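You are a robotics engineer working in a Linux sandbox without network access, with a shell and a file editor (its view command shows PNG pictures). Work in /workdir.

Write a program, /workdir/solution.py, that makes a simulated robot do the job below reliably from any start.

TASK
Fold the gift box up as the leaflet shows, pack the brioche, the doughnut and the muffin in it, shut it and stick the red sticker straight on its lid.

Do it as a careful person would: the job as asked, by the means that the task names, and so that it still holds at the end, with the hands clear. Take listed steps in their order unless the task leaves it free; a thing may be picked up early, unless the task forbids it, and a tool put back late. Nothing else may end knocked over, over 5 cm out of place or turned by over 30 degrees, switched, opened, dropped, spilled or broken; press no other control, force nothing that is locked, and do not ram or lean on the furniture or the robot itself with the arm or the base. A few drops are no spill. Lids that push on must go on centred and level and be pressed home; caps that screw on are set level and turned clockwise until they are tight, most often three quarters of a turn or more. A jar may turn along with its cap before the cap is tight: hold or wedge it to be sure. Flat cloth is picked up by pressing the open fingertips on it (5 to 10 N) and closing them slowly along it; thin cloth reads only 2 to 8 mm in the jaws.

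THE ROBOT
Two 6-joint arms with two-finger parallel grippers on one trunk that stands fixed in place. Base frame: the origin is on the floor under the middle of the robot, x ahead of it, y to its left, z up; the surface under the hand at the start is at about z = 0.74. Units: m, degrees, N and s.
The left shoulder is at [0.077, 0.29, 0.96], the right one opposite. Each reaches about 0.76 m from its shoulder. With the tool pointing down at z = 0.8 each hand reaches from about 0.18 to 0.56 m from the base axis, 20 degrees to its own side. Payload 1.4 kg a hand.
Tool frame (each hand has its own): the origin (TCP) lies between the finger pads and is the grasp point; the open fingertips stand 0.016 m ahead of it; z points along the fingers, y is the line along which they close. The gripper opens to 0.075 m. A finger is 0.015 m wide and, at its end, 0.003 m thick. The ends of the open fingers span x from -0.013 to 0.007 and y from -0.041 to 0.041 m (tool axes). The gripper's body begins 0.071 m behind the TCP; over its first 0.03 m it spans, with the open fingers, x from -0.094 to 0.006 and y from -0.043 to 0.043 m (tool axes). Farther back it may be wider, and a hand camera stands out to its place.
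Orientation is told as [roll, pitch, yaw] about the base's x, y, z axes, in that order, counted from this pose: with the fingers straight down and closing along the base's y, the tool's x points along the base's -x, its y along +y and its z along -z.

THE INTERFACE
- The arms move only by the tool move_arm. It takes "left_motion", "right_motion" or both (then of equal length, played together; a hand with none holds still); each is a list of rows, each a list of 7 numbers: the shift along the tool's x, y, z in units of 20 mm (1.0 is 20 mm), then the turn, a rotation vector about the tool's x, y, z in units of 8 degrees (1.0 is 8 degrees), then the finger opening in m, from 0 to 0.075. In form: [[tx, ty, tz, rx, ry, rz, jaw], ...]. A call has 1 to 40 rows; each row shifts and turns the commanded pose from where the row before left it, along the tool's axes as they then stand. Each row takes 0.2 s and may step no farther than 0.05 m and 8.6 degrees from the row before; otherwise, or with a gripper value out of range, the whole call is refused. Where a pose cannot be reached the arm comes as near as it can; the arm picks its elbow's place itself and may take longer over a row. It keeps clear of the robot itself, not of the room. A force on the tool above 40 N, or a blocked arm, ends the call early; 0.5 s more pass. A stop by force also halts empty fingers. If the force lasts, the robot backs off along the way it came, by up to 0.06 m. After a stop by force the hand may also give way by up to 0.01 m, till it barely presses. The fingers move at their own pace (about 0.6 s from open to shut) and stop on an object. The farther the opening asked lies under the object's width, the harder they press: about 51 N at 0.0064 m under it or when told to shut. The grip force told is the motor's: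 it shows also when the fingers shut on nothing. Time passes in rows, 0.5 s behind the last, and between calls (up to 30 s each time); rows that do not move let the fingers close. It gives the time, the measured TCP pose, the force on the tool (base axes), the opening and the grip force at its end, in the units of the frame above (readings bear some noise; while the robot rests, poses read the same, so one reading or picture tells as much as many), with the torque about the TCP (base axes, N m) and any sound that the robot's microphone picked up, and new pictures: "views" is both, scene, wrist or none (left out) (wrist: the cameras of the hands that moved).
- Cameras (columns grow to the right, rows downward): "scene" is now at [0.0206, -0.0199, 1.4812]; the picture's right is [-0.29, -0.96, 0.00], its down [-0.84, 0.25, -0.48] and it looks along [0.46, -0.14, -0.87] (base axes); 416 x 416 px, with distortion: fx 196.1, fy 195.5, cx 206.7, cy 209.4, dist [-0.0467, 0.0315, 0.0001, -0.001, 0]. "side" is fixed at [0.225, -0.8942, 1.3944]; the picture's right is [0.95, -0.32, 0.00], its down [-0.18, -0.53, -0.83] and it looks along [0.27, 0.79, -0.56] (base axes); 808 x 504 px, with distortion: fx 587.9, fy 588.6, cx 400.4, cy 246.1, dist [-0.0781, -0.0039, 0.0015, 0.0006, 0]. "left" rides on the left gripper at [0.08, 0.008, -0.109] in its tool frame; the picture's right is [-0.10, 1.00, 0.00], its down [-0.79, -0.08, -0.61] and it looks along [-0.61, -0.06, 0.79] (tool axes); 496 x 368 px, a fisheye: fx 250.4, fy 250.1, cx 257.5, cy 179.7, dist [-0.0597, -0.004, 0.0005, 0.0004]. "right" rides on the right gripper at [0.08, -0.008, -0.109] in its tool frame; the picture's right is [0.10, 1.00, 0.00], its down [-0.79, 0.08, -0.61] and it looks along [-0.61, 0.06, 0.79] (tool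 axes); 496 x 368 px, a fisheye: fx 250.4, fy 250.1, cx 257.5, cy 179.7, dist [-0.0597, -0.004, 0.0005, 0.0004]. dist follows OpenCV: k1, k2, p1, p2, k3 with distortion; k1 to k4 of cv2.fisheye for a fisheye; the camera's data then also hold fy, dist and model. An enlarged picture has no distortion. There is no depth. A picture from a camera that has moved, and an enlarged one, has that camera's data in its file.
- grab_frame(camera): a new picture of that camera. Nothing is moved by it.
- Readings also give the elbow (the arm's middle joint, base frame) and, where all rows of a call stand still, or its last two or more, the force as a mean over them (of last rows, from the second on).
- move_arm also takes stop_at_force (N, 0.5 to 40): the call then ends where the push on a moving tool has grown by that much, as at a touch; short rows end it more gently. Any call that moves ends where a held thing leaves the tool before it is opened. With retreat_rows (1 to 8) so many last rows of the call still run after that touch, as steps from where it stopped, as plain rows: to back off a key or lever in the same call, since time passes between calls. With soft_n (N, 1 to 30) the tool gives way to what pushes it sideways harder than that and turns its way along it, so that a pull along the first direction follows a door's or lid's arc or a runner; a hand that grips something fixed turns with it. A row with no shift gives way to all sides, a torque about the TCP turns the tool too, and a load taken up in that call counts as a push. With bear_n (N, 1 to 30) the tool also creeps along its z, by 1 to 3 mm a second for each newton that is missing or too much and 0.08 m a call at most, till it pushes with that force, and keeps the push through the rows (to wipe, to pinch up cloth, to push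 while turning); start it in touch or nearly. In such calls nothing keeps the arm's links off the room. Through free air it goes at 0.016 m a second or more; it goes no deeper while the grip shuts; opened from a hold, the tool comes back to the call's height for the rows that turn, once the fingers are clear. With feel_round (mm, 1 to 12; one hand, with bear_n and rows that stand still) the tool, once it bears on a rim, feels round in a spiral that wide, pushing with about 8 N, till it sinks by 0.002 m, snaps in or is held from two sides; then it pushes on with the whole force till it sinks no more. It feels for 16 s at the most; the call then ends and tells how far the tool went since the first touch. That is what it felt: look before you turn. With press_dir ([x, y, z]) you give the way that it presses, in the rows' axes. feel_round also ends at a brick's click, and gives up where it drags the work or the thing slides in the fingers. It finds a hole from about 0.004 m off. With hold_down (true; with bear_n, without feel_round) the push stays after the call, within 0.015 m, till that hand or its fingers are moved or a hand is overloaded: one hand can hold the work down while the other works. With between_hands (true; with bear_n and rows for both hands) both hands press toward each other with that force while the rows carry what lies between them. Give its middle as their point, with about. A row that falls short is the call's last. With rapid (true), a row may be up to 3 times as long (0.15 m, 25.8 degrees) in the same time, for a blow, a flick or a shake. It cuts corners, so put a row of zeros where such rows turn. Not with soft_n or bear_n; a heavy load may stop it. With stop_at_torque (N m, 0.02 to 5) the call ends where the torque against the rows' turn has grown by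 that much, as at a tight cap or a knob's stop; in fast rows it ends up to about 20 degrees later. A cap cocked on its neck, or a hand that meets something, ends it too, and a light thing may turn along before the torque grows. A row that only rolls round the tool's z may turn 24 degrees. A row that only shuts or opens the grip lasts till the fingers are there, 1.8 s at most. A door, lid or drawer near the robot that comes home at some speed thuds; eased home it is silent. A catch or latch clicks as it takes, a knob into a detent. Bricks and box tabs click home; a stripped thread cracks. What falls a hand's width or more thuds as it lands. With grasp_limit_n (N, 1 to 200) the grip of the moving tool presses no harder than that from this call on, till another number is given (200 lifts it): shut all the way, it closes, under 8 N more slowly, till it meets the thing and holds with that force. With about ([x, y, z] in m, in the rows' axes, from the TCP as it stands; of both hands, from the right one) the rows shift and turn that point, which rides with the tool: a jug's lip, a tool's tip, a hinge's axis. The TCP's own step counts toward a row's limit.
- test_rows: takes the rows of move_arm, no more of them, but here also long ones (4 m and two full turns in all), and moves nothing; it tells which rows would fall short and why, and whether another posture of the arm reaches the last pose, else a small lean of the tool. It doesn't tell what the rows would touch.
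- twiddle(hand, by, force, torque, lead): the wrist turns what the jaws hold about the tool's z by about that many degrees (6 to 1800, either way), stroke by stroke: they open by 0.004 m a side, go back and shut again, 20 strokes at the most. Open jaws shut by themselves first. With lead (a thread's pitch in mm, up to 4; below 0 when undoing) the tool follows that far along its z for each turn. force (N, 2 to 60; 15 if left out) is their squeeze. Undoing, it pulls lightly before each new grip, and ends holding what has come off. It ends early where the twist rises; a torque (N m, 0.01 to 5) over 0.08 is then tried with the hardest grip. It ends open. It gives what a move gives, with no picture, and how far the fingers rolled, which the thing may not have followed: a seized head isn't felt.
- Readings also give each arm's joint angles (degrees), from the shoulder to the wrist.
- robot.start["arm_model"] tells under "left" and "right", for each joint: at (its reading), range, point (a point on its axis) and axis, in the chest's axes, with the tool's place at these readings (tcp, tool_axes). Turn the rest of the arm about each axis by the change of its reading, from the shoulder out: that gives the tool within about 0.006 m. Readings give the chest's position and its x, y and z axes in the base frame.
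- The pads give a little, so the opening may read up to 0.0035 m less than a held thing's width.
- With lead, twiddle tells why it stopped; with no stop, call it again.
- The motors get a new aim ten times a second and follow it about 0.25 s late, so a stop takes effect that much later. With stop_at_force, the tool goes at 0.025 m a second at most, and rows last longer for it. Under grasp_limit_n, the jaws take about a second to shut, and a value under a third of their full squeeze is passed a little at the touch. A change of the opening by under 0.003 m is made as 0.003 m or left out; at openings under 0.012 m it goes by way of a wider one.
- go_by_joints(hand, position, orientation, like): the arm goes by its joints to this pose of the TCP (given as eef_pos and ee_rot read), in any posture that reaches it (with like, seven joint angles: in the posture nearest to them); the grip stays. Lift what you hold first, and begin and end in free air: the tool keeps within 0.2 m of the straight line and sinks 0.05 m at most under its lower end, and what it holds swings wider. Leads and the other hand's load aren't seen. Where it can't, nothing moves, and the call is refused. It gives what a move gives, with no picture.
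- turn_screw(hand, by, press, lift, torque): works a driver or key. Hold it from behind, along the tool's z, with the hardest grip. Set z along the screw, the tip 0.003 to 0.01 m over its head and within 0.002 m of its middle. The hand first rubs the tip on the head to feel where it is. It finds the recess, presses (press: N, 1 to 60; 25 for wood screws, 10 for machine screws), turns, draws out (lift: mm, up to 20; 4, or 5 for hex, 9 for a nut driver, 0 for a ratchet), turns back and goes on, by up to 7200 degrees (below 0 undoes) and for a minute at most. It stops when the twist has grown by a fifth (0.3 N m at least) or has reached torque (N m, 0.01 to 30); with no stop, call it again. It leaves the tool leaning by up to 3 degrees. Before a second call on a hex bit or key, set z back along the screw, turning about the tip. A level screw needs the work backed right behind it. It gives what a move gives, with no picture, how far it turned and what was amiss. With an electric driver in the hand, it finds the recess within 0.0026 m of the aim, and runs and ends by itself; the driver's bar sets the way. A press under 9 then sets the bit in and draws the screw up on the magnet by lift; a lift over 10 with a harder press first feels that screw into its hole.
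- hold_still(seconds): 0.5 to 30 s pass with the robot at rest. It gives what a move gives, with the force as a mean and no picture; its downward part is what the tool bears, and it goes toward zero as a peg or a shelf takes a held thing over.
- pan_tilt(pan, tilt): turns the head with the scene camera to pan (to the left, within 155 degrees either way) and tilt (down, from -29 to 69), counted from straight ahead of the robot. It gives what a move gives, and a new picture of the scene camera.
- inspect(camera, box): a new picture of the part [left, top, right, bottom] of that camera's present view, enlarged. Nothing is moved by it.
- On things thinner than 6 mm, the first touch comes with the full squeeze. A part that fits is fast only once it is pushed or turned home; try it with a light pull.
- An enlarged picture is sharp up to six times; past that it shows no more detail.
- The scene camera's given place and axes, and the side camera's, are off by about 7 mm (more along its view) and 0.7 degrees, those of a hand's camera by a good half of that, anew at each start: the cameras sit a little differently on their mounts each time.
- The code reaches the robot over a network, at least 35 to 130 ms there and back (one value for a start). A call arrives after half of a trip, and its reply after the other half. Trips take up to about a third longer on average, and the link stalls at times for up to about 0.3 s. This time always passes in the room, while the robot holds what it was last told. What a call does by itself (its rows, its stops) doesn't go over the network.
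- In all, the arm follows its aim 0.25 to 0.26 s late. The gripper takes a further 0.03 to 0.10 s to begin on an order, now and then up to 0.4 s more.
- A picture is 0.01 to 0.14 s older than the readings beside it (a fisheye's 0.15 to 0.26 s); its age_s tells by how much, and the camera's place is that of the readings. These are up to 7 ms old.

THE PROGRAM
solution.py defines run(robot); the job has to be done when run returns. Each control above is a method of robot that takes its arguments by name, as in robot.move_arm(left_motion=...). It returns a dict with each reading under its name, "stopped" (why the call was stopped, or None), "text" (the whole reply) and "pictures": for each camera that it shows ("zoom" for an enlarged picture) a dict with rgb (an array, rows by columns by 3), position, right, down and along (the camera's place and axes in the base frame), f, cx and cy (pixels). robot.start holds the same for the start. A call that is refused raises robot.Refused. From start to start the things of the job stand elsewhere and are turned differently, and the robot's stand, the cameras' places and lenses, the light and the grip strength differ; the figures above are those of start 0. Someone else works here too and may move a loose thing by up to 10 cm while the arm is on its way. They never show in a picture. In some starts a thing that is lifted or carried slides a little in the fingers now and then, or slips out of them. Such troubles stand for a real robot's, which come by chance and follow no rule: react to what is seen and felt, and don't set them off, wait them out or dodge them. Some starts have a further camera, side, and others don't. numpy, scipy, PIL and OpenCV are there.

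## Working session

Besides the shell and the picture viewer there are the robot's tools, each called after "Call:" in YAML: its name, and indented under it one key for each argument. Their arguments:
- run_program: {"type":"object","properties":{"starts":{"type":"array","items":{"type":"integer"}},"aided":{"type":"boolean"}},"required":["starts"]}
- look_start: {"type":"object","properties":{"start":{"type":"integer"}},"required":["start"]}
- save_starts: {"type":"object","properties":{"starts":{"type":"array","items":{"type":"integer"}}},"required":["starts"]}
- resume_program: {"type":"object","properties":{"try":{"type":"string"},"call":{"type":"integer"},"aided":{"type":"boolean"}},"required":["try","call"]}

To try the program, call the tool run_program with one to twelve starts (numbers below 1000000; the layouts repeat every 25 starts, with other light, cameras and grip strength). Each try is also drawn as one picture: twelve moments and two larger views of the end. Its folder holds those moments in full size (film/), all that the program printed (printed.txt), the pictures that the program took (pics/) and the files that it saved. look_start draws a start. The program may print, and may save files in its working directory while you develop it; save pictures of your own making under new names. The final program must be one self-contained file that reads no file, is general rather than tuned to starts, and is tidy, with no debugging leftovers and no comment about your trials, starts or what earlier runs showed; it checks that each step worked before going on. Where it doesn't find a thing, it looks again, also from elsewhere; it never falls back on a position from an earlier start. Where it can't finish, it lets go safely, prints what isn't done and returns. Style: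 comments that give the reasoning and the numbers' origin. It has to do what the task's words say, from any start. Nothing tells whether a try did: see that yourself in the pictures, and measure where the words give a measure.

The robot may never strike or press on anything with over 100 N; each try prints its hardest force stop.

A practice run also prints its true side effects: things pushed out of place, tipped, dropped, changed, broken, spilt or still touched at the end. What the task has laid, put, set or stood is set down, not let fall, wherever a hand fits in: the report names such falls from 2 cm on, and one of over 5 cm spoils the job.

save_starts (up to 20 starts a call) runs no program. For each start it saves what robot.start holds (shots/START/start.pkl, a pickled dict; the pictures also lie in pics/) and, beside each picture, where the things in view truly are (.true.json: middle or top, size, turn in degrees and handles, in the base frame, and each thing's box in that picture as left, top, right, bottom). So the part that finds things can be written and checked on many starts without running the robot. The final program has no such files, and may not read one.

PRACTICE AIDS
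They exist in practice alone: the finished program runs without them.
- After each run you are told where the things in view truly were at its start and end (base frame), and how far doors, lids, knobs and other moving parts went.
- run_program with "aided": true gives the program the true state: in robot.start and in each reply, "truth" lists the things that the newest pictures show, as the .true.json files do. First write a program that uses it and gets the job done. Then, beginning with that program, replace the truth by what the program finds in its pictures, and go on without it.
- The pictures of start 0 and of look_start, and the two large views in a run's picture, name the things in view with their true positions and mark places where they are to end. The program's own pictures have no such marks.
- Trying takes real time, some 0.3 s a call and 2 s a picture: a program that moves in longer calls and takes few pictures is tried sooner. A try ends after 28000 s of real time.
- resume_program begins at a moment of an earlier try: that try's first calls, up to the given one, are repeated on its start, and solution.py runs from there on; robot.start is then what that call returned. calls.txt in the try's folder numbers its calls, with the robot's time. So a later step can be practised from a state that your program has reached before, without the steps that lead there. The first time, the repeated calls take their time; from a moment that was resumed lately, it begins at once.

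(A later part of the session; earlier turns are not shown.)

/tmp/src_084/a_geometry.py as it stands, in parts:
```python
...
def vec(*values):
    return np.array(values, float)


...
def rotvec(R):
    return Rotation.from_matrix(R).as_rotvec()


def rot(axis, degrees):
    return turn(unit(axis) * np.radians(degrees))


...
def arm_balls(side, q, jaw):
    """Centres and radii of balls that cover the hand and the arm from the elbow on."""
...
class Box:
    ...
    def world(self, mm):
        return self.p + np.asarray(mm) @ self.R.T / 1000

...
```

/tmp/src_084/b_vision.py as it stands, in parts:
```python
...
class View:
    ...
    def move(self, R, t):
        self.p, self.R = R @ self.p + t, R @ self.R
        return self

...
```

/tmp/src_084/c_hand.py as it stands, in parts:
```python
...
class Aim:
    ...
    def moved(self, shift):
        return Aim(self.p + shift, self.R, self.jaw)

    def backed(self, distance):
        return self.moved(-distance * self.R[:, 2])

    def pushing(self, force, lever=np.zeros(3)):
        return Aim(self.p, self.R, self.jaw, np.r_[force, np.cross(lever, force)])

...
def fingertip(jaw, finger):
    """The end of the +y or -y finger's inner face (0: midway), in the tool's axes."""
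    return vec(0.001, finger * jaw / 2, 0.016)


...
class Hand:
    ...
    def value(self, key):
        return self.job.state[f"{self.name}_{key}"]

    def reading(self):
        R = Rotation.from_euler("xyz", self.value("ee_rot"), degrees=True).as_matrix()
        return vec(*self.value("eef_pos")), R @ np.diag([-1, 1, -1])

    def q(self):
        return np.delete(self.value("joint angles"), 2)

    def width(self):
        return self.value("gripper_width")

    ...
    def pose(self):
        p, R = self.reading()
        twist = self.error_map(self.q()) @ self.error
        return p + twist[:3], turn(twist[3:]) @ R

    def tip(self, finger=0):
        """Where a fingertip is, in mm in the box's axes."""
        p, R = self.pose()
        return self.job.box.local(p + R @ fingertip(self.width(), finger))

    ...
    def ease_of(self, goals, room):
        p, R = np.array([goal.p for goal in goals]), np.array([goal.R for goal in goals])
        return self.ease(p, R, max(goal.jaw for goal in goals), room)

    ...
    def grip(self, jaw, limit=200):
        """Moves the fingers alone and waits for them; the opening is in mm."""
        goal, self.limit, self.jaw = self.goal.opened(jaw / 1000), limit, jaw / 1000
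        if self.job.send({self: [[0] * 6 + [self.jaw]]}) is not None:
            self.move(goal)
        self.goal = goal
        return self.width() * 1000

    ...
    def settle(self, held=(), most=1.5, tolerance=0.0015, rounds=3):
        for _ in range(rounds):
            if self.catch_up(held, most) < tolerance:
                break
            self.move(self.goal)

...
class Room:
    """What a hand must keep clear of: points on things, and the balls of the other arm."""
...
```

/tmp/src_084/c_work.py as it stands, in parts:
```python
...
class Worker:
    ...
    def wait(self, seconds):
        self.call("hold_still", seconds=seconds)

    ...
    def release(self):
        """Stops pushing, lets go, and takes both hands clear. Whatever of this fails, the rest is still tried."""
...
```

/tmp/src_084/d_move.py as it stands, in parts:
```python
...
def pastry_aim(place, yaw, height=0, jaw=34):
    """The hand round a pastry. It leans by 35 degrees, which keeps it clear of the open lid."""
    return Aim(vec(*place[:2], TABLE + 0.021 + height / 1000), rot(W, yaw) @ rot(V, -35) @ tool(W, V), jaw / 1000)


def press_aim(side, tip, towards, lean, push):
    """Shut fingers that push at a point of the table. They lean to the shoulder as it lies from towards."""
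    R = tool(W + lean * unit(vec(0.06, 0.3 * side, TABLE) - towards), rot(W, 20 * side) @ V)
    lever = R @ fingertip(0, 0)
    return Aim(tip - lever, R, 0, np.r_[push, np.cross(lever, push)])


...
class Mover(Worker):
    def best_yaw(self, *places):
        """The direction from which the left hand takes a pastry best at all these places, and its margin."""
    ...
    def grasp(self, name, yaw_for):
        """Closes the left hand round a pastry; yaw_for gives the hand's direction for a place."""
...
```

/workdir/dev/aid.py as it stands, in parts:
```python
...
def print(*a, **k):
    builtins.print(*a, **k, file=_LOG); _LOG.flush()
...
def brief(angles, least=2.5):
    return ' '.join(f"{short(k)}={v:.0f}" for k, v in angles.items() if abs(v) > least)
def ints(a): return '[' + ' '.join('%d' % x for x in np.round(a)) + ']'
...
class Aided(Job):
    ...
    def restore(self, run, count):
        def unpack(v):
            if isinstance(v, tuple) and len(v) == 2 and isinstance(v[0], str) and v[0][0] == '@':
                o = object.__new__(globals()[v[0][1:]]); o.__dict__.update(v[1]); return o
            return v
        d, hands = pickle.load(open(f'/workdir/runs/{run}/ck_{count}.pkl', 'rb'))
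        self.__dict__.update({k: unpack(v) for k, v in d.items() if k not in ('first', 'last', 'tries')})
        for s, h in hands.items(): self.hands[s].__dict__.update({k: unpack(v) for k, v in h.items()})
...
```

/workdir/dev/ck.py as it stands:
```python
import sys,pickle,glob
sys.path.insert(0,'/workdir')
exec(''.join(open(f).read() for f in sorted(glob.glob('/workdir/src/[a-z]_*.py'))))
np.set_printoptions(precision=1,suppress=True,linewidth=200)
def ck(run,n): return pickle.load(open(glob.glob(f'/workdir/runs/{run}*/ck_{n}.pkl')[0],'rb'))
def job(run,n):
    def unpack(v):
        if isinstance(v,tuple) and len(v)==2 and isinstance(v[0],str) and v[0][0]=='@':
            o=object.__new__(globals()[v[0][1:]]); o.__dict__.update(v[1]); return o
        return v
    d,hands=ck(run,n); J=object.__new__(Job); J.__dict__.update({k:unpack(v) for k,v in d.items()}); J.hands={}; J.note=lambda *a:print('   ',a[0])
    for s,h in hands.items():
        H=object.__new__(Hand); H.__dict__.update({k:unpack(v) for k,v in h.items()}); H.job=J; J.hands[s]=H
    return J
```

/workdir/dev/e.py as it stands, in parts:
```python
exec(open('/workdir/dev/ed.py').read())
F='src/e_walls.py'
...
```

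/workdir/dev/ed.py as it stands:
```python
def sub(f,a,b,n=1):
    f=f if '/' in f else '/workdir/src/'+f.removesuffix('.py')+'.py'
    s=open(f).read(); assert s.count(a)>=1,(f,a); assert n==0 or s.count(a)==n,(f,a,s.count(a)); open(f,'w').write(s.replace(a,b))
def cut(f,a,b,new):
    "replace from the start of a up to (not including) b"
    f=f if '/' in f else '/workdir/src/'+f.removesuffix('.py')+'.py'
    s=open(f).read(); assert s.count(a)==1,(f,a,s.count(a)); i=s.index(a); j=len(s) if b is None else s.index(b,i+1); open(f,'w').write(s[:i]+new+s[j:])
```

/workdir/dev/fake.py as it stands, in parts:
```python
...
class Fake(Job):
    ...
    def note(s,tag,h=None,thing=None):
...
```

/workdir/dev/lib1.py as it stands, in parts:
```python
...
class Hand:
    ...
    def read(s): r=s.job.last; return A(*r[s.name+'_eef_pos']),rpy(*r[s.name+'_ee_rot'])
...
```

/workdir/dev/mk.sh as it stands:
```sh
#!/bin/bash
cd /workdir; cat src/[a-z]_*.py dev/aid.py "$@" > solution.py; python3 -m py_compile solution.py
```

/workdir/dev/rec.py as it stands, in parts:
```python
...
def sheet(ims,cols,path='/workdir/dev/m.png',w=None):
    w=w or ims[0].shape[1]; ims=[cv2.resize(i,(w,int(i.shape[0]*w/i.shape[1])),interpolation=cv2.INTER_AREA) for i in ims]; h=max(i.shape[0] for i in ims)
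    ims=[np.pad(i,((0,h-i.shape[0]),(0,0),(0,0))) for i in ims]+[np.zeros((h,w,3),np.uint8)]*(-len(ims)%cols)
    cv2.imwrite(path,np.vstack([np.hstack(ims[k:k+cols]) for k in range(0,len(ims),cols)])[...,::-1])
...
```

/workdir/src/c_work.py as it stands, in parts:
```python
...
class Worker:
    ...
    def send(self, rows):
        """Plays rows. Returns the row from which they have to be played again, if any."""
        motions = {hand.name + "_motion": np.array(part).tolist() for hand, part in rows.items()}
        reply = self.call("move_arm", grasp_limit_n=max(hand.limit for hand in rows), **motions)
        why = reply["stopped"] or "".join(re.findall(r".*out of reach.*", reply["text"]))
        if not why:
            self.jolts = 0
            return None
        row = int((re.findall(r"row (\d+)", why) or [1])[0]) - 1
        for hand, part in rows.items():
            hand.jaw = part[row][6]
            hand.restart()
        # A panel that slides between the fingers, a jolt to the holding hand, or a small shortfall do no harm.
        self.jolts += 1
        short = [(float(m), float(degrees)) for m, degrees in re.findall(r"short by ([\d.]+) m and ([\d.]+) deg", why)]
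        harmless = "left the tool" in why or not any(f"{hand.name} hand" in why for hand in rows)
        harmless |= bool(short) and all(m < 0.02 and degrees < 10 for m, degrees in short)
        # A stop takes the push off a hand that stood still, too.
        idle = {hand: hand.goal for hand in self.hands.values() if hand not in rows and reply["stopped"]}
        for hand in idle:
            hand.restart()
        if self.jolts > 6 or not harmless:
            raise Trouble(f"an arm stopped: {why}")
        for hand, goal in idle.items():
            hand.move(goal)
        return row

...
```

Call:
resume_program:
  try: "085_start1149"
  call: 47
  aided: true

```text
start 1149: the program ran to its end; ended at 71 s after 12 calls; force stops 0; side effects: gift brioche is still touched; picture: runs/086_start1149/film.png
truly, at the start (base frame, m): gift box middle [0.465, -0.012, 0.741], turned -96.0 degrees; brioche middle [0.445, 0.195, 0.757]; gift box inside top [0.469, -0.013, 0.742], turned -96.0 degrees; doughnut middle [0.536, 0.196, 0.758]; muffin middle [0.625, 0.192, 0.758]; red sticker middle [0.569, -0.365, 0.815], turned -104.0 degrees; gift box left front ear middle [0.4, 0.131, 0.741], turned to -0.0 degrees (shut 90.0, open 0.0); gift box front wall middle [0.386, -0.005, 0.741], turned to 0.0 degrees (shut 90.0, open 0.0); gift box left outer wall middle [0.479, 0.131, 0.741], turned to 0.0 degrees (shut 90.0, open 0.0); gift box left wall top middle [0.482, 0.161, 0.741], turned to 0.0 degrees (shut 90.0, open 0.0); gift box left inner wall middle [0.485, 0.191, 0.741], turned to 0.0 degrees (shut 90.0, open 0.0); gift box left back ear middle [0.556, 0.116, 0.741], turned to 0.0 degrees (shut 90.0, open 0.0); gift box right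 front ear middle [0.374, -0.14, 0.741], turned to -0.0 degrees (shut 90.0, open 0.0); gift box back wall middle [0.545, -0.02, 0.741], turned to -0.0 degrees (shut 90.0, open 0.0); gift box right inner wall middle [0.445, -0.216, 0.741], turned to 0.0 degrees (shut 90.0, open 0.0); gift box right outer wall middle [0.451, -0.156, 0.741], turned to 0.0 degrees (shut 90.0, open 0.0)
truly, at the end (base frame, m): gift box middle [0.464, -0.011, 0.748], turned -95.0 degrees; brioche middle [0.44, 0.195, 0.781]; gift box inside top [0.468, -0.012, 0.749], turned -95.0 degrees; doughnut middle [0.529, 0.195, 0.781]; muffin middle [0.625, 0.192, 0.758]; red sticker middle [0.569, -0.365, 0.815], turned -104.0 degrees; gift box left inner wall middle [0.481, 0.191, 0.763], turned to 0.1 degrees (shut 90.0, open 0.0); gift box left wall top middle [0.479, 0.162, 0.759], turned to 1.2 degrees (shut 90.0, open 0.0); gift box left front ear middle [0.397, 0.131, 0.754], turned to 0.0 degrees (shut 90.0, open 0.0); gift box left outer wall middle [0.476, 0.132, 0.755], turned to 4.2 degrees (shut 90.0, open 0.0); gift box front wall middle [0.384, -0.005, 0.749], turned to -0.1 degrees (shut 90.0, open 0.0); gift box left back ear middle [0.553, 0.117, 0.752], turned to 0.0 degrees (shut 90.0, open 0.0); gift box left lid wing middle [0.634, 0.103, 0.751], turned to 0.0 degrees (shut 90.0, open 0.0); gift box back wall middle [0.544, -0.018, 0.747], turned to 0.0 degrees (shut 90.0, open 0.0); gift box lid middle [0.622, -0.025, 0.746], turned to 0.0 degrees (shut 90.0, open 0.0); gift box right outer wall middle [0.452, -0.155, 0.743], turned to 0.9 degrees (shut 90.0, open 0.0)
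truly, parts that move: gift box left front ear turns from 90 (shut) to 0 (open) degrees: -0 at the start, -0 to -0 on the way, 0 at the end; gift box front wall turns from 90 (shut) to 0 (open) degrees: 0 at the start, -0.1 to 0 on the way, -0.1 at the end; gift box left outer wall turns from 90 (shut) to 0 (open) degrees: 0 at the start, 0 to 13.7 on the way, 4.2 at the end; gift box left wall top turns from 90 (shut) to 0 (open) degrees: 0 at the start, -0.4 to 1.2 on the way, 1.2 at the end; gift box left inner wall turns from 90 (shut) to 0 (open) degrees: 0 at the start, -0.5 to 0.1 on the way, 0.1 at the end; gift box left back ear turns from 90 (shut) to 0 (open) degrees: 0 at the start, 0 to 0 on the way, 0 at the end; gift box right front ear turns from 90 (shut) to 0 (open) degrees: -0 at the start, -0 to 0.4 on the way, 0.4 at the end; gift box back wall turns from 90 (shut) to 0 (open) degrees: -0 at the start, -0 to -0 on the way, 0 at the end
```

```bash
cd /workdir; cat runs/086_start1149/log.txt | cut -c1-300; ls runs/086_start1149/z_*; python3 - <<'E'
exec(open('/workdir/dev/rec.py').read())
sheet([cv2.imread(f)[...,::-1] for f in sorted(glob.glob('/workdir/runs/086_start1149/z_*.png'))],3,w=440)
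E
```

```text
right 402.2886766390888 166.13488150731396 77.21280128873508
left 224.81595828813792 140.78166275228995 105.61073418071301
[-7.3 19.3 19.8 -2.  20.2 19.7  4.  -6.7 -7.3 11.9 -6.8 -7.5]
right 254.15234129874594 143.47749685054276 58.565387762354675
left 227.43863946966047 140.20670154943082 105.63494531489701
{'name': 'brioche', 'centre': [0.44, 0.195, 0.781], 'corners': [[0.449, 0.175, 0.775], [0.449, 0.217, 0.781], [0.428, 0.216, 0.777], [0.434, 0.172, 0.782]], 'top_z': 0.801}
== END #59 70s real 32s outerL=4
runs/086_start1149/z_aleft.png
runs/086_start1149/z_aright.png
runs/086_start1149/z_bleft.png
runs/086_start1149/z_bright.png
runs/086_start1149/z_side.png
```

View /workdir/dev/m.png

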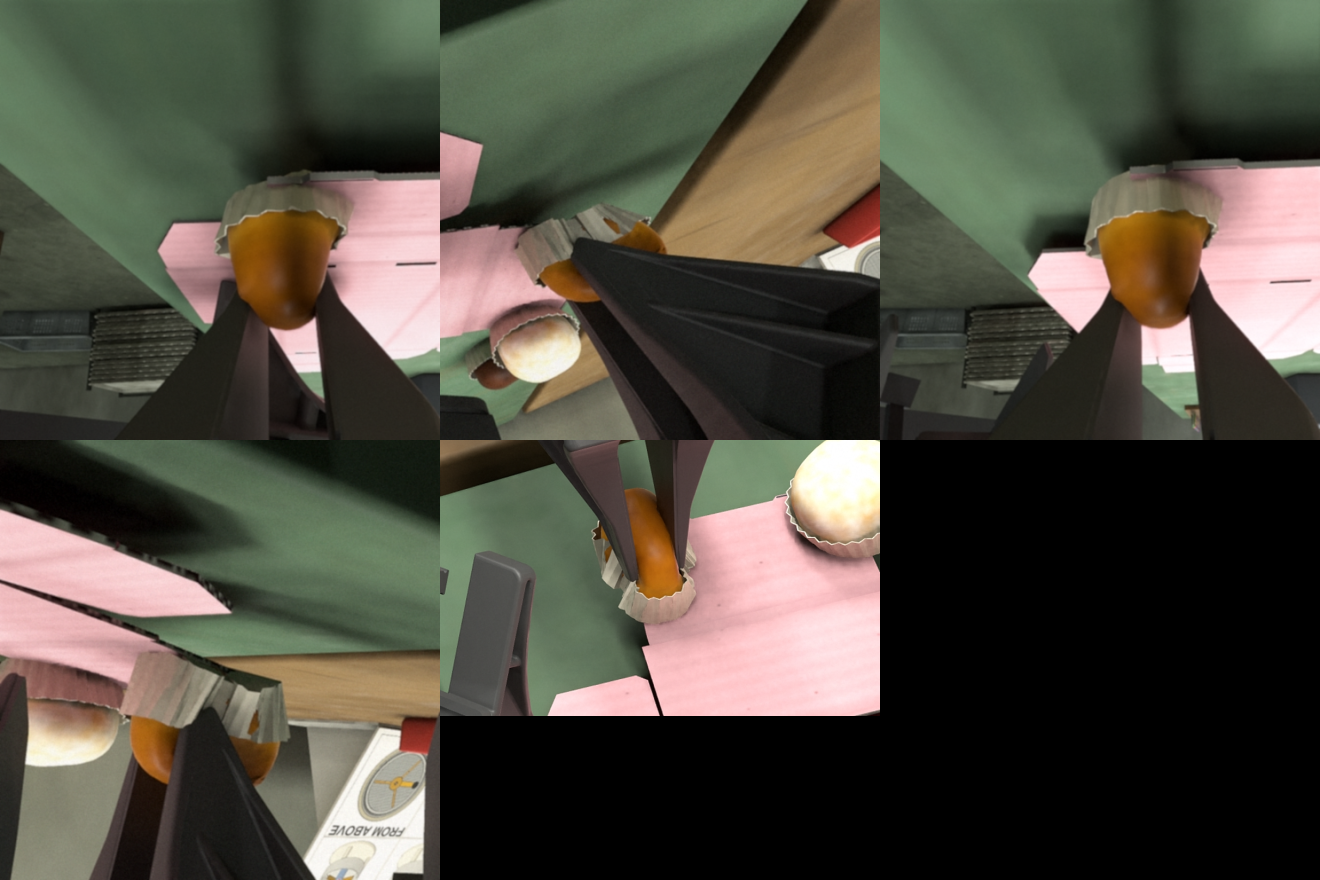

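```bash
cd /workdir; grep taken runs/085_start1022/log.txt runs/085_start1024/log.txt | cut -c1-70; cat > dev/x1.py <<'E'
def experiment(j, L, R):
    j.restore('085_start1022', N); j.state = j.robot.start; name = 'brioche'
    place, yaw, high = L.laden; d = rot(W, yaw) @ V
    def log(tag): j.note(f"{tag} g{L.value('grasp_force')} " + brief({k: v for k, v in j.true.items() if 'left' in k}), L, name); print('     ', ints((vec(*j.things[name]['corners']) - j.things[name]['centre']).ravel() * 1000), j.things[name]['top_z'])
    pin = R.goal.backed(0); lever = pin.R @ fingertip(0, 0)
    L.grip(60, 5); L.move(pastry_aim(place, yaw, 1, 60)); L.settle(); L.grip(12, 5); j.wait(1)
    at = lambda p, tw=0, f=0, z=3: pastry_aim(p, yaw + tw, z, 12).pushing(f * d)
    log('lifted')
    for f in (3, 5, 6.5, 8, 10):
        R.move(pin.pushing(-25 * W - 0.5 * f * d, lever))
        for k in range(2):
            p = place + d * max(0, (L.pose()[0] - place) @ d)
            L.move(*[at(p, s * 25, f) for s in (1, -1, 1, -1, 0)], step=0.006)
        gone = (L.pose()[0] - place) @ d
        log(f'c{f} {gone * 1000:.0f}')
        if gone > 0.06: break
    L.grip(60, 5); L.move(L.goal.moved(0 * W)); j.wait(3); log('END')
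E
sed -i "s/, N)/, $(grep -m1 taken runs/085_start1022/log.txt | sed -E 's/#([0-9]+).*/\1/'))/" dev/x1.py; dev/mk.sh dev/x1.py; head -2 dev/x1.py
```

```text
runs/085_start1022/log.txt:#41 50s taken brioche -15 5 err[-1 0 0] w=3
runs/085_start1024/log.txt:#44 55s taken brioche -90 5 err[2 0 -1] w=3
runs/085_start1024/log.txt:#77 120s taken doughnut -75 5 err[0 -1 -2] 
def experiment(j, L, R):
    j.restore('085_start1022', 41); j.state = j.robot.start; name = 'brioche'
```

Call:
resume_program:
  try: "085_start1022"
  call: 41
  aided: true

```text
start 1022: the program ran to its end; ended at 60 s after 6 calls; force stops 0; side effects: gift box left side is still touched; gift brioche is still touched; picture: runs/087_start1022/film.png
truly, at the start (base frame, m): gift box middle [0.377, 0.016, 0.741], turned -90.0 degrees; brioche middle [0.395, 0.245, 0.757]; gift box inside top [0.381, 0.016, 0.742], turned -90.0 degrees; doughnut middle [0.486, 0.246, 0.758]; muffin middle [0.575, 0.242, 0.758]; red sticker middle [0.497, -0.392, 0.815], turned -74.0 degrees; gift box left wall top middle [0.376, 0.19, 0.741], turned to 0.0 degrees (shut 90.0, open 0.0); gift box left inner wall middle [0.376, 0.22, 0.741], turned to 0.0 degrees (shut 90.0, open 0.0); gift box left outer wall middle [0.376, 0.16, 0.741], turned to 0.0 degrees (shut 90.0, open 0.0); gift box left front ear middle [0.298, 0.152, 0.741], turned to -0.0 degrees (shut 90.0, open 0.0); gift box left back ear middle [0.454, 0.152, 0.741], turned to 0.0 degrees (shut 90.0, open 0.0); gift box front wall middle [0.297, 0.015, 0.741], turned to -0.0 degrees (shut 90.0, open 0.0); gift box left lid wing middle [0.536, 0.145, 0.741], turned to 0.0 degrees (shut 90.0, open 0.0); gift box back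 wall middle [0.457, 0.016, 0.741], turned to -0.0 degrees (shut 90.0, open 0.0); label feeder middle [0.543, -0.379, 0.777], turned -74.0 degrees; gift box right inner wall middle [0.378, -0.188, 0.741], turned to 0.0 degrees (shut 90.0, open 0.0)
truly, at the end (base frame, m): gift box middle [0.377, 0.016, 0.741], turned -90.0 degrees; brioche middle [0.396, 0.242, 0.759]; gift box inside top [0.381, 0.016, 0.742], turned -90.0 degrees; doughnut middle [0.486, 0.246, 0.758]; muffin middle [0.575, 0.242, 0.758]; red sticker middle [0.497, -0.392, 0.815], turned -74.0 degrees; gift box left outer wall middle [0.376, 0.16, 0.741], turned to -0.0 degrees (shut 90.0, open 0.0); gift box left inner wall middle [0.376, 0.22, 0.741], turned to 0.2 degrees (shut 90.0, open 0.0); gift box left wall top middle [0.376, 0.19, 0.741], turned to 0.6 degrees (shut 90.0, open 0.0); gift box left front ear middle [0.298, 0.152, 0.741], turned to 0.0 degrees (shut 90.0, open 0.0); gift box left back ear middle [0.455, 0.152, 0.741], turned to 0.0 degrees (shut 90.0, open 0.0); gift box front wall middle [0.297, 0.016, 0.741], turned to 0.0 degrees (shut 90.0, open 0.0); gift box back wall middle [0.457, 0.016, 0.741], turned to -0.0 degrees (shut 90.0, open 0.0); gift box left lid wing middle [0.537, 0.145, 0.741], turned to 0.0 degrees (shut 90.0, open 0.0); gift box lid middle [0.536, 0.016, 0.741], turned to 0.0 degrees (shut 90.0, open 0.0); gift box right outer wall middle [0.377, -0.128, 0.741], turned to 0.0 degrees (shut 90.0, open 0.0)
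truly, parts that move: gift box left wall top turns from 90 (shut) to 0 (open) degrees: 0 at the start, 0 to 0.7 on the way, 0.6 at the end; gift box left inner wall turns from 90 (shut) to 0 (open) degrees: 0 at the start, 0 to 0.6 on the way, 0.2 at the end; gift box left outer wall turns from 90 (shut) to 0 (open) degrees: 0 at the start, 0 to 0 on the way, -0 at the end; gift box left front ear turns from 90 (shut) to 0 (open) degrees: -0 at the start, -0 to -0 on the way, 0 at the end; gift box left back ear turns from 90 (shut) to 0 (open) degrees: 0 at the start, 0 to 0 on the way, 0 at the end; gift box front wall turns from 90 (shut) to 0 (open) degrees: -0 at the start, -0 to -0 on the way, 0 at the end; gift box left lid wing turns from 90 (shut) to 0 (open) degrees: 0 at the start, 0 to 0 on the way, 0 at the end; gift box back wall turns from 90 (shut) to 0 (open) degrees: -0 at the start, -0 to -0 on the way, -0 at the end
```

```bash
cd /workdir; cat > dev/q.sh <<'E'
#!/bin/bash
d=$(ls -d /workdir/runs/* | tail -1); sed -E 's/^#([0-9]+) [0-9]+s//; s/ err\[[^]]*\]//; s/ t0 \|/ |/; s/ tNone.*//; s/ (brioch|doughn|muffin) inhand/ in/; s/onbox/on/; s/ +/ /g' $d/log.txt | cut -c1-140
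E
chmod +x dev/q.sh; dev/q.sh
```

```text
 lifted g3.7 w=16.1 F[-1 1 1] box[0 0 1] -1 | in[3 -2 -3] on[19 226 19]
 [26 -1 -6 -15 17 -5 -23 -4 -1 18 -13 -5] 0.78
#47 !! ['stopped in row 3 (right hand): the arm was blocked (hand on something outside); the commanded pose is now the measured one']
CRASH send:1088 < move:1056 < move:834 < experiment:2611 <run_path>.Trouble: an arm stopped: stopped in row 3 (right hand): the arm was bloc
== END #47 60s real 28s 
```

```bash
cd /workdir; sed -i 's/-25 \* W - 0.5 \* f \* d/-17 * W - 0.7 * f * d/' dev/x1.py; dev/mk.sh dev/x1.py
```

```text
(no output)
```

Call:
resume_program:
  try: "085_start1022"
  call: 41
  aided: true

```text
start 1022: the program ran to its end; ended at 66 s after 8 calls; force stops 0; side effects: gift box left side is still touched; gift brioche is still touched; picture: runs/088_start1022/film.png
truly, at the start (base frame, m): gift box middle [0.377, 0.016, 0.741], turned -90.0 degrees; brioche middle [0.395, 0.245, 0.757]; gift box inside top [0.381, 0.016, 0.742], turned -90.0 degrees; doughnut middle [0.486, 0.246, 0.758]; muffin middle [0.575, 0.242, 0.758]; red sticker middle [0.497, -0.392, 0.815], turned -74.0 degrees; gift box left wall top middle [0.376, 0.19, 0.741], turned to 0.0 degrees (shut 90.0, open 0.0); gift box left inner wall middle [0.376, 0.22, 0.741], turned to 0.0 degrees (shut 90.0, open 0.0); gift box left outer wall middle [0.376, 0.16, 0.741], turned to 0.0 degrees (shut 90.0, open 0.0); gift box left front ear middle [0.298, 0.152, 0.741], turned to -0.0 degrees (shut 90.0, open 0.0); gift box left back ear middle [0.454, 0.152, 0.741], turned to 0.0 degrees (shut 90.0, open 0.0); gift box front wall middle [0.297, 0.015, 0.741], turned to -0.0 degrees (shut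 90.0, open 0.0); gift box left lid wing middle [0.536, 0.145, 0.741], turned to 0.0 degrees (shut 90.0, open 0.0); gift box back wall middle [0.457, 0.016, 0.741], turned to -0.0 degrees (shut 90.0, open 0.0); label feeder middle [0.543, -0.379, 0.777], turned -74.0 degrees; gift box right inner wall middle [0.378, -0.188, 0.741], turned to 0.0 degrees (shut 90.0, open 0.0)
truly, at the end (base frame, m): gift box middle [0.374, 0.017, 0.741], turned -91.0 degrees; brioche middle [0.398, 0.246, 0.76]; gift box inside top [0.378, 0.017, 0.742], turned -91.0 degrees; doughnut middle [0.486, 0.246, 0.758]; muffin middle [0.575, 0.242, 0.758]; red sticker middle [0.497, -0.392, 0.815], turned -74.0 degrees; gift box left outer wall middle [0.376, 0.161, 0.741], turned to 0.0 degrees (shut 90.0, open 0.0); gift box left inner wall middle [0.377, 0.221, 0.741], turned to 0.2 degrees (shut 90.0, open 0.0); gift box left wall top middle [0.376, 0.192, 0.741], turned to 0.4 degrees (shut 90.0, open 0.0); gift box left front ear middle [0.298, 0.154, 0.741], turned to 0.0 degrees (shut 90.0, open 0.0); gift box left back ear middle [0.454, 0.153, 0.741], turned to 0.0 degrees (shut 90.0, open 0.0); gift box front wall middle [0.295, 0.018, 0.741], turned to 0.0 degrees (shut 90.0, open 0.0); gift box back wall middle [0.455, 0.017, 0.741], turned to -0.0 degrees (shut 90.0, open 0.0); gift box left lid wing middle [0.536, 0.144, 0.741], turned to 0.0 degrees (shut 90.0, open 0.0); gift box lid middle [0.533, 0.016, 0.741], turned to 0.0 degrees (shut 90.0, open 0.0); gift box right outer wall middle [0.373, -0.127, 0.741], turned to 0.0 degrees (shut 90.0, open 0.0)
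truly, parts that move: gift box left wall top turns from 90 (shut) to 0 (open) degrees: 0 at the start, 0 to 0.7 on the way, 0.4 at the end; gift box left inner wall turns from 90 (shut) to 0 (open) degrees: 0 at the start, 0 to 0.3 on the way, 0.2 at the end; gift box left outer wall turns from 90 (shut) to 0 (open) degrees: 0 at the start, 0 to 0 on the way, 0 at the end; gift box left front ear turns from 90 (shut) to 0 (open) degrees: -0 at the start, -0 to -0 on the way, 0 at the end; gift box left back ear turns from 90 (shut) to 0 (open) degrees: 0 at the start, 0 to 0 on the way, 0 at the end; gift box front wall turns from 90 (shut) to 0 (open) degrees: -0 at the start, -0 to -0 on the way, 0 at the end; gift box left lid wing turns from 90 (shut) to 0 (open) degrees: 0 at the start, 0 to 0 on the way, 0 at the end; gift box back wall turns from 90 (shut) to 0 (open) degrees: -0 at the start, -0 to -0 on the way, -0 at the end
```

```bash
cd /workdir; dev/q.sh
```

```text
 lifted g3.7 w=16.1 F[-1 1 1] box[0 0 1] -1 | in[3 -2 -3] on[19 226 19]
 [26 -1 -6 -15 17 -5 -23 -4 -1 18 -13 -5] 0.78
#48 !! ['stopped in row 22 (left hand): the held thing left the tool; the commanded pose is now the measured one']
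#49 !! ['stopped in row 5 (right hand): the arm was blocked (hand on something outside); the commanded pose is now the measured one']
CRASH send:1088 < move:1056 < move:834 < send:1090 < move:1056 < move:834 < experiment:2614 <run_path>.Trouble: an arm stopped: stopped in r
== END #49 66s real 52s 
```

```bash
cd /workdir; python3 - <<'E'
exec(open('dev/ed.py').read())
sub('c_work',"""            hand.move(goal)
        return row""","""            hand.move(goal, step=0.008)
        return row""")
E
sed -i 's/-17 \* W - 0.7 \* f \* d, lever))/-15 * W - 0.7 * f * d, lever), step=0.006)/; s/s \* 25, f/s * 15, f/' dev/x1.py; dev/mk.sh dev/x1.py
```

```text
(no output)
```

Call:
resume_program:
  try: "085_start1022"
  call: 41
  aided: true

```text
start 1022: the program ran to its end; ended at 70 s after 9 calls; force stops 0; side effects: gift box left side is still touched; gift brioche is still touched; picture: runs/089_start1022/film.png
truly, at the start (base frame, m): gift box middle [0.377, 0.016, 0.741], turned -90.0 degrees; brioche middle [0.395, 0.245, 0.757]; gift box inside top [0.381, 0.016, 0.742], turned -90.0 degrees; doughnut middle [0.486, 0.246, 0.758]; muffin middle [0.575, 0.242, 0.758]; red sticker middle [0.497, -0.392, 0.815], turned -74.0 degrees; gift box left wall top middle [0.376, 0.19, 0.741], turned to 0.0 degrees (shut 90.0, open 0.0); gift box left inner wall middle [0.376, 0.22, 0.741], turned to 0.0 degrees (shut 90.0, open 0.0); gift box left outer wall middle [0.376, 0.16, 0.741], turned to 0.0 degrees (shut 90.0, open 0.0); gift box left front ear middle [0.298, 0.152, 0.741], turned to -0.0 degrees (shut 90.0, open 0.0); gift box left back ear middle [0.454, 0.152, 0.741], turned to 0.0 degrees (shut 90.0, open 0.0); gift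 box front wall middle [0.297, 0.015, 0.741], turned to -0.0 degrees (shut 90.0, open 0.0); gift box left lid wing middle [0.536, 0.145, 0.741], turned to 0.0 degrees (shut 90.0, open 0.0); gift box back wall middle [0.457, 0.016, 0.741], turned to -0.0 degrees (shut 90.0, open 0.0); label feeder middle [0.543, -0.379, 0.777], turned -74.0 degrees; gift box right inner wall middle [0.378, -0.188, 0.741], turned to 0.0 degrees (shut 90.0, open 0.0)
truly, at the end (base frame, m): gift box middle [0.374, 0.017, 0.741], turned -91.0 degrees; brioche middle [0.398, 0.248, 0.76]; gift box inside top [0.378, 0.017, 0.742], turned -91.0 degrees; doughnut middle [0.486, 0.246, 0.758]; muffin middle [0.575, 0.242, 0.758]; red sticker middle [0.497, -0.392, 0.815], turned -74.0 degrees; gift box left outer wall middle [0.376, 0.161, 0.741], turned to 0.4 degrees (shut 90.0, open 0.0); gift box left inner wall middle [0.376, 0.221, 0.742], turned to -0.2 degrees (shut 90.0, open 0.0); gift box left wall top middle [0.376, 0.191, 0.741], turned to 0.0 degrees (shut 90.0, open 0.0); gift box left front ear middle [0.297, 0.154, 0.741], turned to 0.0 degrees (shut 90.0, open 0.0); gift box left back ear middle [0.454, 0.152, 0.741], turned to 0.0 degrees (shut 90.0, open 0.0); gift box front wall middle [0.294, 0.018, 0.741], turned to 0.0 degrees (shut 90.0, open 0.0); gift box back wall middle [0.454, 0.016, 0.741], turned to -0.0 degrees (shut 90.0, open 0.0); gift box left lid wing middle [0.536, 0.144, 0.741], turned to 0.0 degrees (shut 90.0, open 0.0); gift box lid middle [0.533, 0.015, 0.741], turned to -0.0 degrees (shut 90.0, open 0.0); gift box right outer wall middle [0.373, -0.127, 0.741], turned to 0.0 degrees (shut 90.0, open 0.0)
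truly, parts that move: gift box left wall top turns from 90 (shut) to 0 (open) degrees: 0 at the start, 0 to 0.7 on the way, 0 at the end; gift box left inner wall turns from 90 (shut) to 0 (open) degrees: 0 at the start, -0.2 to 0.3 on the way, -0.2 at the end; gift box left outer wall turns from 90 (shut) to 0 (open) degrees: 0 at the start, 0 to 0.4 on the way, 0.4 at the end; gift box left front ear turns from 90 (shut) to 0 (open) degrees: -0 at the start, -0 to -0 on the way, 0 at the end; gift box left back ear turns from 90 (shut) to 0 (open) degrees: 0 at the start, 0 to 0 on the way, 0 at the end; gift box front wall turns from 90 (shut) to 0 (open) degrees: -0 at the start, -0 to -0 on the way, 0 at the end; gift box left lid wing turns from 90 (shut) to 0 (open) degrees: 0 at the start, 0 to 0 on the way, 0 at the end; gift box back wall turns from 90 (shut) to 0 (open) degrees: -0 at the start, -0 to -0 on the way, -0 at the end
```

```bash
cd /workdir; dev/q.sh
```

```text
 lifted g3.7 w=16.1 F[-1 1 1] box[0 0 1] -1 | in[3 -2 -3] on[19 226 19]
 [26 -1 -6 -15 17 -5 -23 -4 -1 18 -13 -5] 0.78
 c3 12 g3.2 w=12.6 F[1 -2 0] box[0 0 1] -1 | in[1 -4 -4] on[21 234 20]
 [26 0 -6 -16 15 -7 -27 1 -5 19 -11 5] 0.781
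#50 !! ['stopped in row 2 (right hand): the arm was blocked (hand on something outside); the commanded pose is now the measured one']
CRASH send:1088 < move:1056 < move:834 < experiment:2611 <run_path>.Trouble: an arm stopped: stopped in row 2 (right hand): the arm was bloc
== END #50 70s real 63s 
```

```bash
cd /workdir; python3 - <<'E'
s=open('dev/x1.py').read()
s=s.replace("        R.move(pin.pushing(-15 * W - 0.7 * f * d, lever), step=0.006)\n","")
s=s.replace("    log('lifted')\n","    R.move(pin.pushing(-15 * W - 3 * d, lever), step=0.006); print((R.command[0] - R.reading()[0]) * 1000, np.degrees(rotvec(R.command[1] @ R.reading()[1].T)))\n")
open('dev/x1.py','w').write(s)
E
dev/mk.sh dev/x1.py
```

```text
(no output)
```

Call:
resume_program:
  try: "085_start1022"
  call: 41
  aided: true

```text
start 1022: the program ran to its end; ended at 112 s after 17 calls; force stops 0; side effects: gift box left side is still touched; picture: runs/090_start1022/film.png
truly, at the start (base frame, m): gift box middle [0.377, 0.016, 0.741], turned -90.0 degrees; brioche middle [0.395, 0.245, 0.757]; gift box inside top [0.381, 0.016, 0.742], turned -90.0 degrees; doughnut middle [0.486, 0.246, 0.758]; muffin middle [0.575, 0.242, 0.758]; red sticker middle [0.497, -0.392, 0.815], turned -74.0 degrees; gift box left wall top middle [0.376, 0.19, 0.741], turned to 0.0 degrees (shut 90.0, open 0.0); gift box left inner wall middle [0.376, 0.22, 0.741], turned to 0.0 degrees (shut 90.0, open 0.0); gift box left outer wall middle [0.376, 0.16, 0.741], turned to 0.0 degrees (shut 90.0, open 0.0); gift box left front ear middle [0.298, 0.152, 0.741], turned to -0.0 degrees (shut 90.0, open 0.0); gift box left back ear middle [0.454, 0.152, 0.741], turned to 0.0 degrees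 (shut 90.0, open 0.0); gift box front wall middle [0.297, 0.015, 0.741], turned to -0.0 degrees (shut 90.0, open 0.0); gift box left lid wing middle [0.536, 0.145, 0.741], turned to 0.0 degrees (shut 90.0, open 0.0); gift box back wall middle [0.457, 0.016, 0.741], turned to -0.0 degrees (shut 90.0, open 0.0); label feeder middle [0.543, -0.379, 0.777], turned -74.0 degrees; gift box right inner wall middle [0.378, -0.188, 0.741], turned to 0.0 degrees (shut 90.0, open 0.0)
truly, at the end (base frame, m): gift box middle [0.377, 0.016, 0.741], turned -89.0 degrees; brioche middle [0.402, 0.269, 0.753]; gift box inside top [0.381, 0.016, 0.742], turned -89.0 degrees; doughnut middle [0.486, 0.246, 0.758]; muffin middle [0.575, 0.242, 0.758]; red sticker middle [0.497, -0.392, 0.815], turned -74.0 degrees; gift box left outer wall middle [0.375, 0.16, 0.741], turned to 0.0 degrees (shut 90.0, open 0.0); gift box left wall top middle [0.374, 0.19, 0.741], turned to 0.7 degrees (shut 90.0, open 0.0); gift box left front ear middle [0.296, 0.15, 0.741], turned to 0.0 degrees (shut 90.0, open 0.0); gift box left inner wall middle [0.374, 0.22, 0.742], turned to 0.7 degrees (shut 90.0, open 0.0); gift box left back ear middle [0.453, 0.153, 0.741], turned to 0.0 degrees (shut 90.0, open 0.0); gift box front wall middle [0.297, 0.014, 0.741], turned to 0.0 degrees (shut 90.0, open 0.0); gift box back wall middle [0.457, 0.017, 0.741], turned to 0.0 degrees (shut 90.0, open 0.0); gift box left lid wing middle [0.535, 0.146, 0.741], turned to 0.0 degrees (shut 90.0, open 0.0); gift box lid middle [0.536, 0.018, 0.741], turned to 0.0 degrees (shut 90.0, open 0.0); gift box right outer wall middle [0.379, -0.128, 0.741], turned to -0.0 degrees (shut 90.0, open 0.0)
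truly, parts that move: gift box left wall top turns from 90 (shut) to 0 (open) degrees: 0 at the start, 0 to 1.4 on the way, 0.7 at the end; gift box left inner wall turns from 90 (shut) to 0 (open) degrees: 0 at the start, -0.2 to 1.3 on the way, 0.7 at the end; gift box left outer wall turns from 90 (shut) to 0 (open) degrees: 0 at the start, 0 to 1.3 on the way, 0 at the end; gift box left front ear turns from 90 (shut) to 0 (open) degrees: -0 at the start, -0 to -0 on the way, 0 at the end; gift box left back ear turns from 90 (shut) to 0 (open) degrees: 0 at the start, 0 to 0 on the way, 0 at the end; gift box front wall turns from 90 (shut) to 0 (open) degrees: -0 at the start, -0 to -0 on the way, 0 at the end; gift box left lid wing turns from 90 (shut) to 0 (open) degrees: 0 at the start, 0 to 0 on the way, 0 at the end; gift box back wall turns from 90 (shut) to 0 (open) degrees: -0 at the start, -0 to -0 on the way, 0 at the end
```

```bash
cd /workdir; dev/q.sh
```

```text
[-44.1 -79.1 -75.2] [-18.1 8. 0.7]
 c3 13 g3.5 w=12.6 F[0 -2 0] box[0 0 1] -1 | in[1 -5 -3] on[21 234 20]
 [26 0 -6 -14 16 -8 -26 4 -5 19 -10 5] 0.781
 c5 16 g4.5 w=12.9 F[-2 -4 0] box[0 0 1] -1 | in[1 -6 -4] on[23 236 20]
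 [25 -2 6 -16 15 -7 -27 1 -4 18 -10 4] 0.781
 c6.5 18 g5.1 w=12.9 F[0 -6 1] box[0 0 1] -1 | in[1 -7 -4] on[23 237 20]
 [26 -2 6 -16 14 10 -26 0 -4 18 -10 4] 0.781
 c8 28 g3.8 w=12.6 F[-1 -4 2] box[0 1 1] -1 | in[0 -7 -6] on[25 246 19]
 [26 0 3 -16 14 -8 -25 -1 -3 18 -11 -11] 0.78
#57 !! ['stopped in row 19 (left hand): the held thing left the tool; the commanded pose is now the measured one']
#58 !! ['stopped in row 17 (right hand): the arm was blocked (hand on something outside); the commanded pose is now the measured one']
CRASH send:1088 < move:1056 < move:834 < send:1090 < move:1056 < move:834 < experiment:2613 <run_path>.Trouble: an arm stopped: stopped in r
== END #58 112s real 257s 
```

```bash
cd /workdir; cat > dev/x1.py <<'E'
def experiment(j, L, R):
    j.restore('085_start1022', 41); j.state = j.robot.start; name = 'brioche'
    place, yaw, high = L.laden; d = rot(W, yaw) @ V
    def log(tag, name=name): j.note(f"{tag} g{L.value('grasp_force')} " + brief({k: v for k, v in j.true.items() if 'left' in k}), L, name); print('     ', ints((vec(*j.things[name]['corners']) - j.things[name]['centre']).ravel() * 1000), j.things[name]['top_z'])
    R.move(R.goal.backed(0), R.goal.backed(0.02), step=0.01)
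    spot = j.box.world((-12, 190, 1.5)); room = Room(j.fixed, arm_balls(1, L.q(), 0.03))
    c = [(s, press_aim(-1, s, s, lean, -12 * W)) for s in [j.box.world((u, v, 1.5)) for u, v in ((-20, 200), (0, 186), (20, 184))] for lean in (0.4, 0.7, 1.0)]
    m = R.ease_of([a for _, a in c], room); print(m)
    spot, pin = c[int(np.argmax(np.minimum(m, 8)))]
    R.move(pin.backed(0.02), pin.backed(0.004)); R.settle(); R.move(pin.backed(0), pin, step=0.006); print(R.tip())
    L.grip(60, 5); L.move(pastry_aim(place, yaw, 0, 60)); L.settle(); L.grip(14, 5); j.wait(1)
    try:
        for z in (10, 20, 30, 40, 50):
            L.move(*[pastry_aim(place + s * 0.008 * d, yaw, z, 14) for s in (0, 1, -1, 1, -1, 0)], step=0.005)
            log(f'z{z}')
    except Trouble as why: print(why)
    L.move(pastry_aim(place, yaw, 12, 14), step=0.01); L.grip(60, 5); L.move(pastry_aim(place, yaw, 60, 60)); j.wait(2); log('END')
    j.release(); j.grasp('muffin', lambda p: j.best_yaw(p)[0])
    for f in (7, 12, 40):
        L.grip(0, f); j.wait(2); w = L.width(); L.grip(65, f); j.wait(3); log(f'crush {f} {w}', 'muffin')
    L.move(L.goal.moved(0.05 * W))
E
dev/mk.sh dev/x1.py
```

```text
(no output)
```

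Call:
resume_program:
  try: "085_start1022"
  call: 41
  aided: true

```text
start 1022: the program ran to its end; ended at 63 s after 6 calls; force stops 0; side effects: gift box left inner is still touched; gift brioche is still touched; picture: runs/091_start1022/film.png
truly, at the start (base frame, m): gift box middle [0.377, 0.016, 0.741], turned -90.0 degrees; brioche middle [0.395, 0.245, 0.757]; gift box inside top [0.381, 0.016, 0.742], turned -90.0 degrees; doughnut middle [0.486, 0.246, 0.758]; muffin middle [0.575, 0.242, 0.758]; red sticker middle [0.497, -0.392, 0.815], turned -74.0 degrees; gift box left wall top middle [0.376, 0.19, 0.741], turned to 0.0 degrees (shut 90.0, open 0.0); gift box left inner wall middle [0.376, 0.22, 0.741], turned to 0.0 degrees (shut 90.0, open 0.0); gift box left outer wall middle [0.376, 0.16, 0.741], turned to 0.0 degrees (shut 90.0, open 0.0); gift box left front ear middle [0.298, 0.152, 0.741], turned to -0.0 degrees (shut 90.0, open 0.0); gift box left back ear middle [0.454, 0.152, 0.741], turned to 0.0 degrees (shut 90.0, open 0.0); gift box front wall middle [0.297, 0.015, 0.741], turned to -0.0 degrees (shut 90.0, open 0.0); gift box left lid wing middle [0.536, 0.145, 0.741], turned to 0.0 degrees (shut 90.0, open 0.0); gift box back wall middle [0.457, 0.016, 0.741], turned to -0.0 degrees (shut 90.0, open 0.0); label feeder middle [0.543, -0.379, 0.777], turned -74.0 degrees; gift box right inner wall middle [0.378, -0.188, 0.741], turned to 0.0 degrees (shut 90.0, open 0.0)
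truly, at the end (base frame, m): gift box middle [0.376, 0.018, 0.741], turned -90.0 degrees; brioche middle [0.395, 0.242, 0.759]; gift box inside top [0.38, 0.018, 0.742], turned -90.0 degrees; doughnut middle [0.486, 0.246, 0.758]; muffin middle [0.575, 0.242, 0.758]; red sticker middle [0.497, -0.392, 0.815], turned -74.0 degrees; gift box left inner wall middle [0.377, 0.222, 0.741], turned to 0.7 degrees (shut 90.0, open 0.0); gift box left wall top middle [0.377, 0.193, 0.741], turned to 0.2 degrees (shut 90.0, open 0.0); gift box left outer wall middle [0.376, 0.162, 0.741], turned to -0.0 degrees (shut 90.0, open 0.0); gift box left front ear middle [0.298, 0.155, 0.741], turned to 0.0 degrees (shut 90.0, open 0.0); gift box left back ear middle [0.455, 0.154, 0.741], turned to 0.0 degrees (shut 90.0, open 0.0); gift box left lid wing middle [0.537, 0.146, 0.741], turned to 0.0 degrees (shut 90.0, open 0.0); gift box front wall middle [0.296, 0.019, 0.741], turned to 0.0 degrees (shut 90.0, open 0.0); gift box back wall middle [0.456, 0.018, 0.741], turned to -0.1 degrees (shut 90.0, open 0.0); gift box lid middle [0.535, 0.018, 0.741], turned to 0.1 degrees (shut 90.0, open 0.0); gift box tuck flap middle [0.611, 0.017, 0.741], turned to 0.0 degrees (shut 90.0, open 0.0)
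truly, parts that move: gift box left wall top turns from 90 (shut) to 0 (open) degrees: 0 at the start, -1.1 to 0.7 on the way, 0.2 at the end; gift box left inner wall turns from 90 (shut) to 0 (open) degrees: 0 at the start, -1.4 to 0.7 on the way, 0.7 at the end; gift box left outer wall turns from 90 (shut) to 0 (open) degrees: 0 at the start, 0 to 0.7 on the way, -0 at the end; gift box left front ear turns from 90 (shut) to 0 (open) degrees: -0 at the start, -0 to -0 on the way, 0 at the end; gift box left back ear turns from 90 (shut) to 0 (open) degrees: 0 at the start, 0 to 0 on the way, 0 at the end; gift box front wall turns from 90 (shut) to 0 (open) degrees: -0 at the start, -0 to -0 on the way, 0 at the end; gift box left lid wing turns from 90 (shut) to 0 (open) degrees: 0 at the start, 0 to 0 on the way, 0 at the end; gift box back wall turns from 90 (shut) to 0 (open) degrees: -0 at the start, -0.1 to -0 on the way, -0.1 at the end
```

```bash
cd /workdir; dev/q.sh
```

```text
[-24.4 -2.1 13.4 -17.3 6.1 15.5 -19.9 1.1 7.3]
#47 !! ['stopped in row 22 (right hand): the arm was blocked; the commanded pose is now the measured one']
CRASH send:1088 < move:1056 < move:834 < experiment:2611 <run_path>.Trouble: an arm stopped: stopped in row 22 (right hand): the arm was blo
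== END #47 63s real 45s 
```

```bash
cd /workdir; sed -i 's/lean, -12 \* W/lean, -7 * W/' dev/x1.py; dev/mk.sh dev/x1.py
```

```text
(no output)
```

Call:
resume_program:
  try: "085_start1022"
  call: 41
  aided: true

```text
start 1022: the program ran to its end; ended at 171 s after 62 calls; force stops 0; side effects: none; picture: runs/092_start1022/film.png
truly, at the start (base frame, m): gift box middle [0.377, 0.016, 0.741], turned -90.0 degrees; brioche middle [0.395, 0.245, 0.757]; gift box inside top [0.381, 0.016, 0.742], turned -90.0 degrees; doughnut middle [0.486, 0.246, 0.758]; muffin middle [0.575, 0.242, 0.758]; red sticker middle [0.497, -0.392, 0.815], turned -74.0 degrees; gift box left wall top middle [0.376, 0.19, 0.741], turned to 0.0 degrees (shut 90.0, open 0.0); gift box left inner wall middle [0.376, 0.22, 0.741], turned to 0.0 degrees (shut 90.0, open 0.0); gift box left outer wall middle [0.376, 0.16, 0.741], turned to 0.0 degrees (shut 90.0, open 0.0); gift box left front ear middle [0.298, 0.152, 0.741], turned to -0.0 degrees (shut 90.0, open 0.0); gift box left back ear middle [0.454, 0.152, 0.741], turned to 0.0 degrees (shut 90.0, open 0.0); gift box front wall middle [0.297, 0.015, 0.741], turned to -0.0 degrees (shut 90.0, open 0.0); gift box left lid wing middle [0.536, 0.145, 0.741], turned to 0.0 degrees (shut 90.0, open 0.0); gift box back wall middle [0.457, 0.016, 0.741], turned to -0.0 degrees (shut 90.0, open 0.0); label feeder middle [0.543, -0.379, 0.777], turned -74.0 degrees; gift box right inner wall middle [0.378, -0.188, 0.741], turned to 0.0 degrees (shut 90.0, open 0.0)
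truly, at the end (base frame, m): gift box middle [0.386, 0.015, 0.741], turned -85.0 degrees; brioche middle [0.389, 0.239, 0.758]; gift box inside top [0.39, 0.016, 0.742], turned -85.0 degrees; doughnut middle [0.486, 0.246, 0.758]; muffin middle [0.576, 0.242, 0.758]; red sticker middle [0.497, -0.392, 0.815], turned -74.0 degrees; gift box left lid wing middle [0.536, 0.156, 0.741], turned to 0.0 degrees (shut 90.0, open 0.0); gift box left back ear middle [0.454, 0.157, 0.741], turned to 0.0 degrees (shut 90.0, open 0.0); gift box left inner wall middle [0.37, 0.219, 0.741], turned to 0.9 degrees (shut 90.0, open 0.0); gift box left wall top middle [0.372, 0.189, 0.741], turned to 0.1 degrees (shut 90.0, open 0.0); gift box tuck flap middle [0.62, 0.034, 0.741], turned to 0.0 degrees (shut 90.0, open 0.0); gift box lid middle [0.545, 0.028, 0.741], turned to 0.1 degrees (shut 90.0, open 0.0); gift box left outer wall middle [0.375, 0.159, 0.741], turned to -0.0 degrees (shut 90.0, open 0.0); gift box back wall middle [0.466, 0.022, 0.741], turned to -0.1 degrees (shut 90.0, open 0.0); gift box left front ear middle [0.297, 0.145, 0.741], turned to 0.0 degrees (shut 90.0, open 0.0); label feeder middle [0.543, -0.379, 0.777], turned -74.0 degrees
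truly, parts that move: gift box left wall top turns from 90 (shut) to 0 (open) degrees: 0 at the start, -1.3 to 0.9 on the way, 0.1 at the end; gift box left inner wall turns from 90 (shut) to 0 (open) degrees: 0 at the start, -1.6 to 3.2 on the way, 0.9 at the end; gift box left outer wall turns from 90 (shut) to 0 (open) degrees: 0 at the start, -0.2 to 0.9 on the way, -0 at the end; gift box left front ear turns from 90 (shut) to 0 (open) degrees: -0 at the start, -0 to -0 on the way, 0 at the end; gift box left back ear turns from 90 (shut) to 0 (open) degrees: 0 at the start, 0 to 0 on the way, 0 at the end; gift box front wall turns from 90 (shut) to 0 (open) degrees: -0 at the start, -0 to 0.3 on the way, 0.3 at the end; gift box left lid wing turns from 90 (shut) to 0 (open) degrees: 0 at the start, 0 to 0 on the way, 0 at the end; gift box back wall turns from 90 (shut) to 0 (open) degrees: -0 at the start, -0.6 to -0 on the way, -0.1 at the end
```

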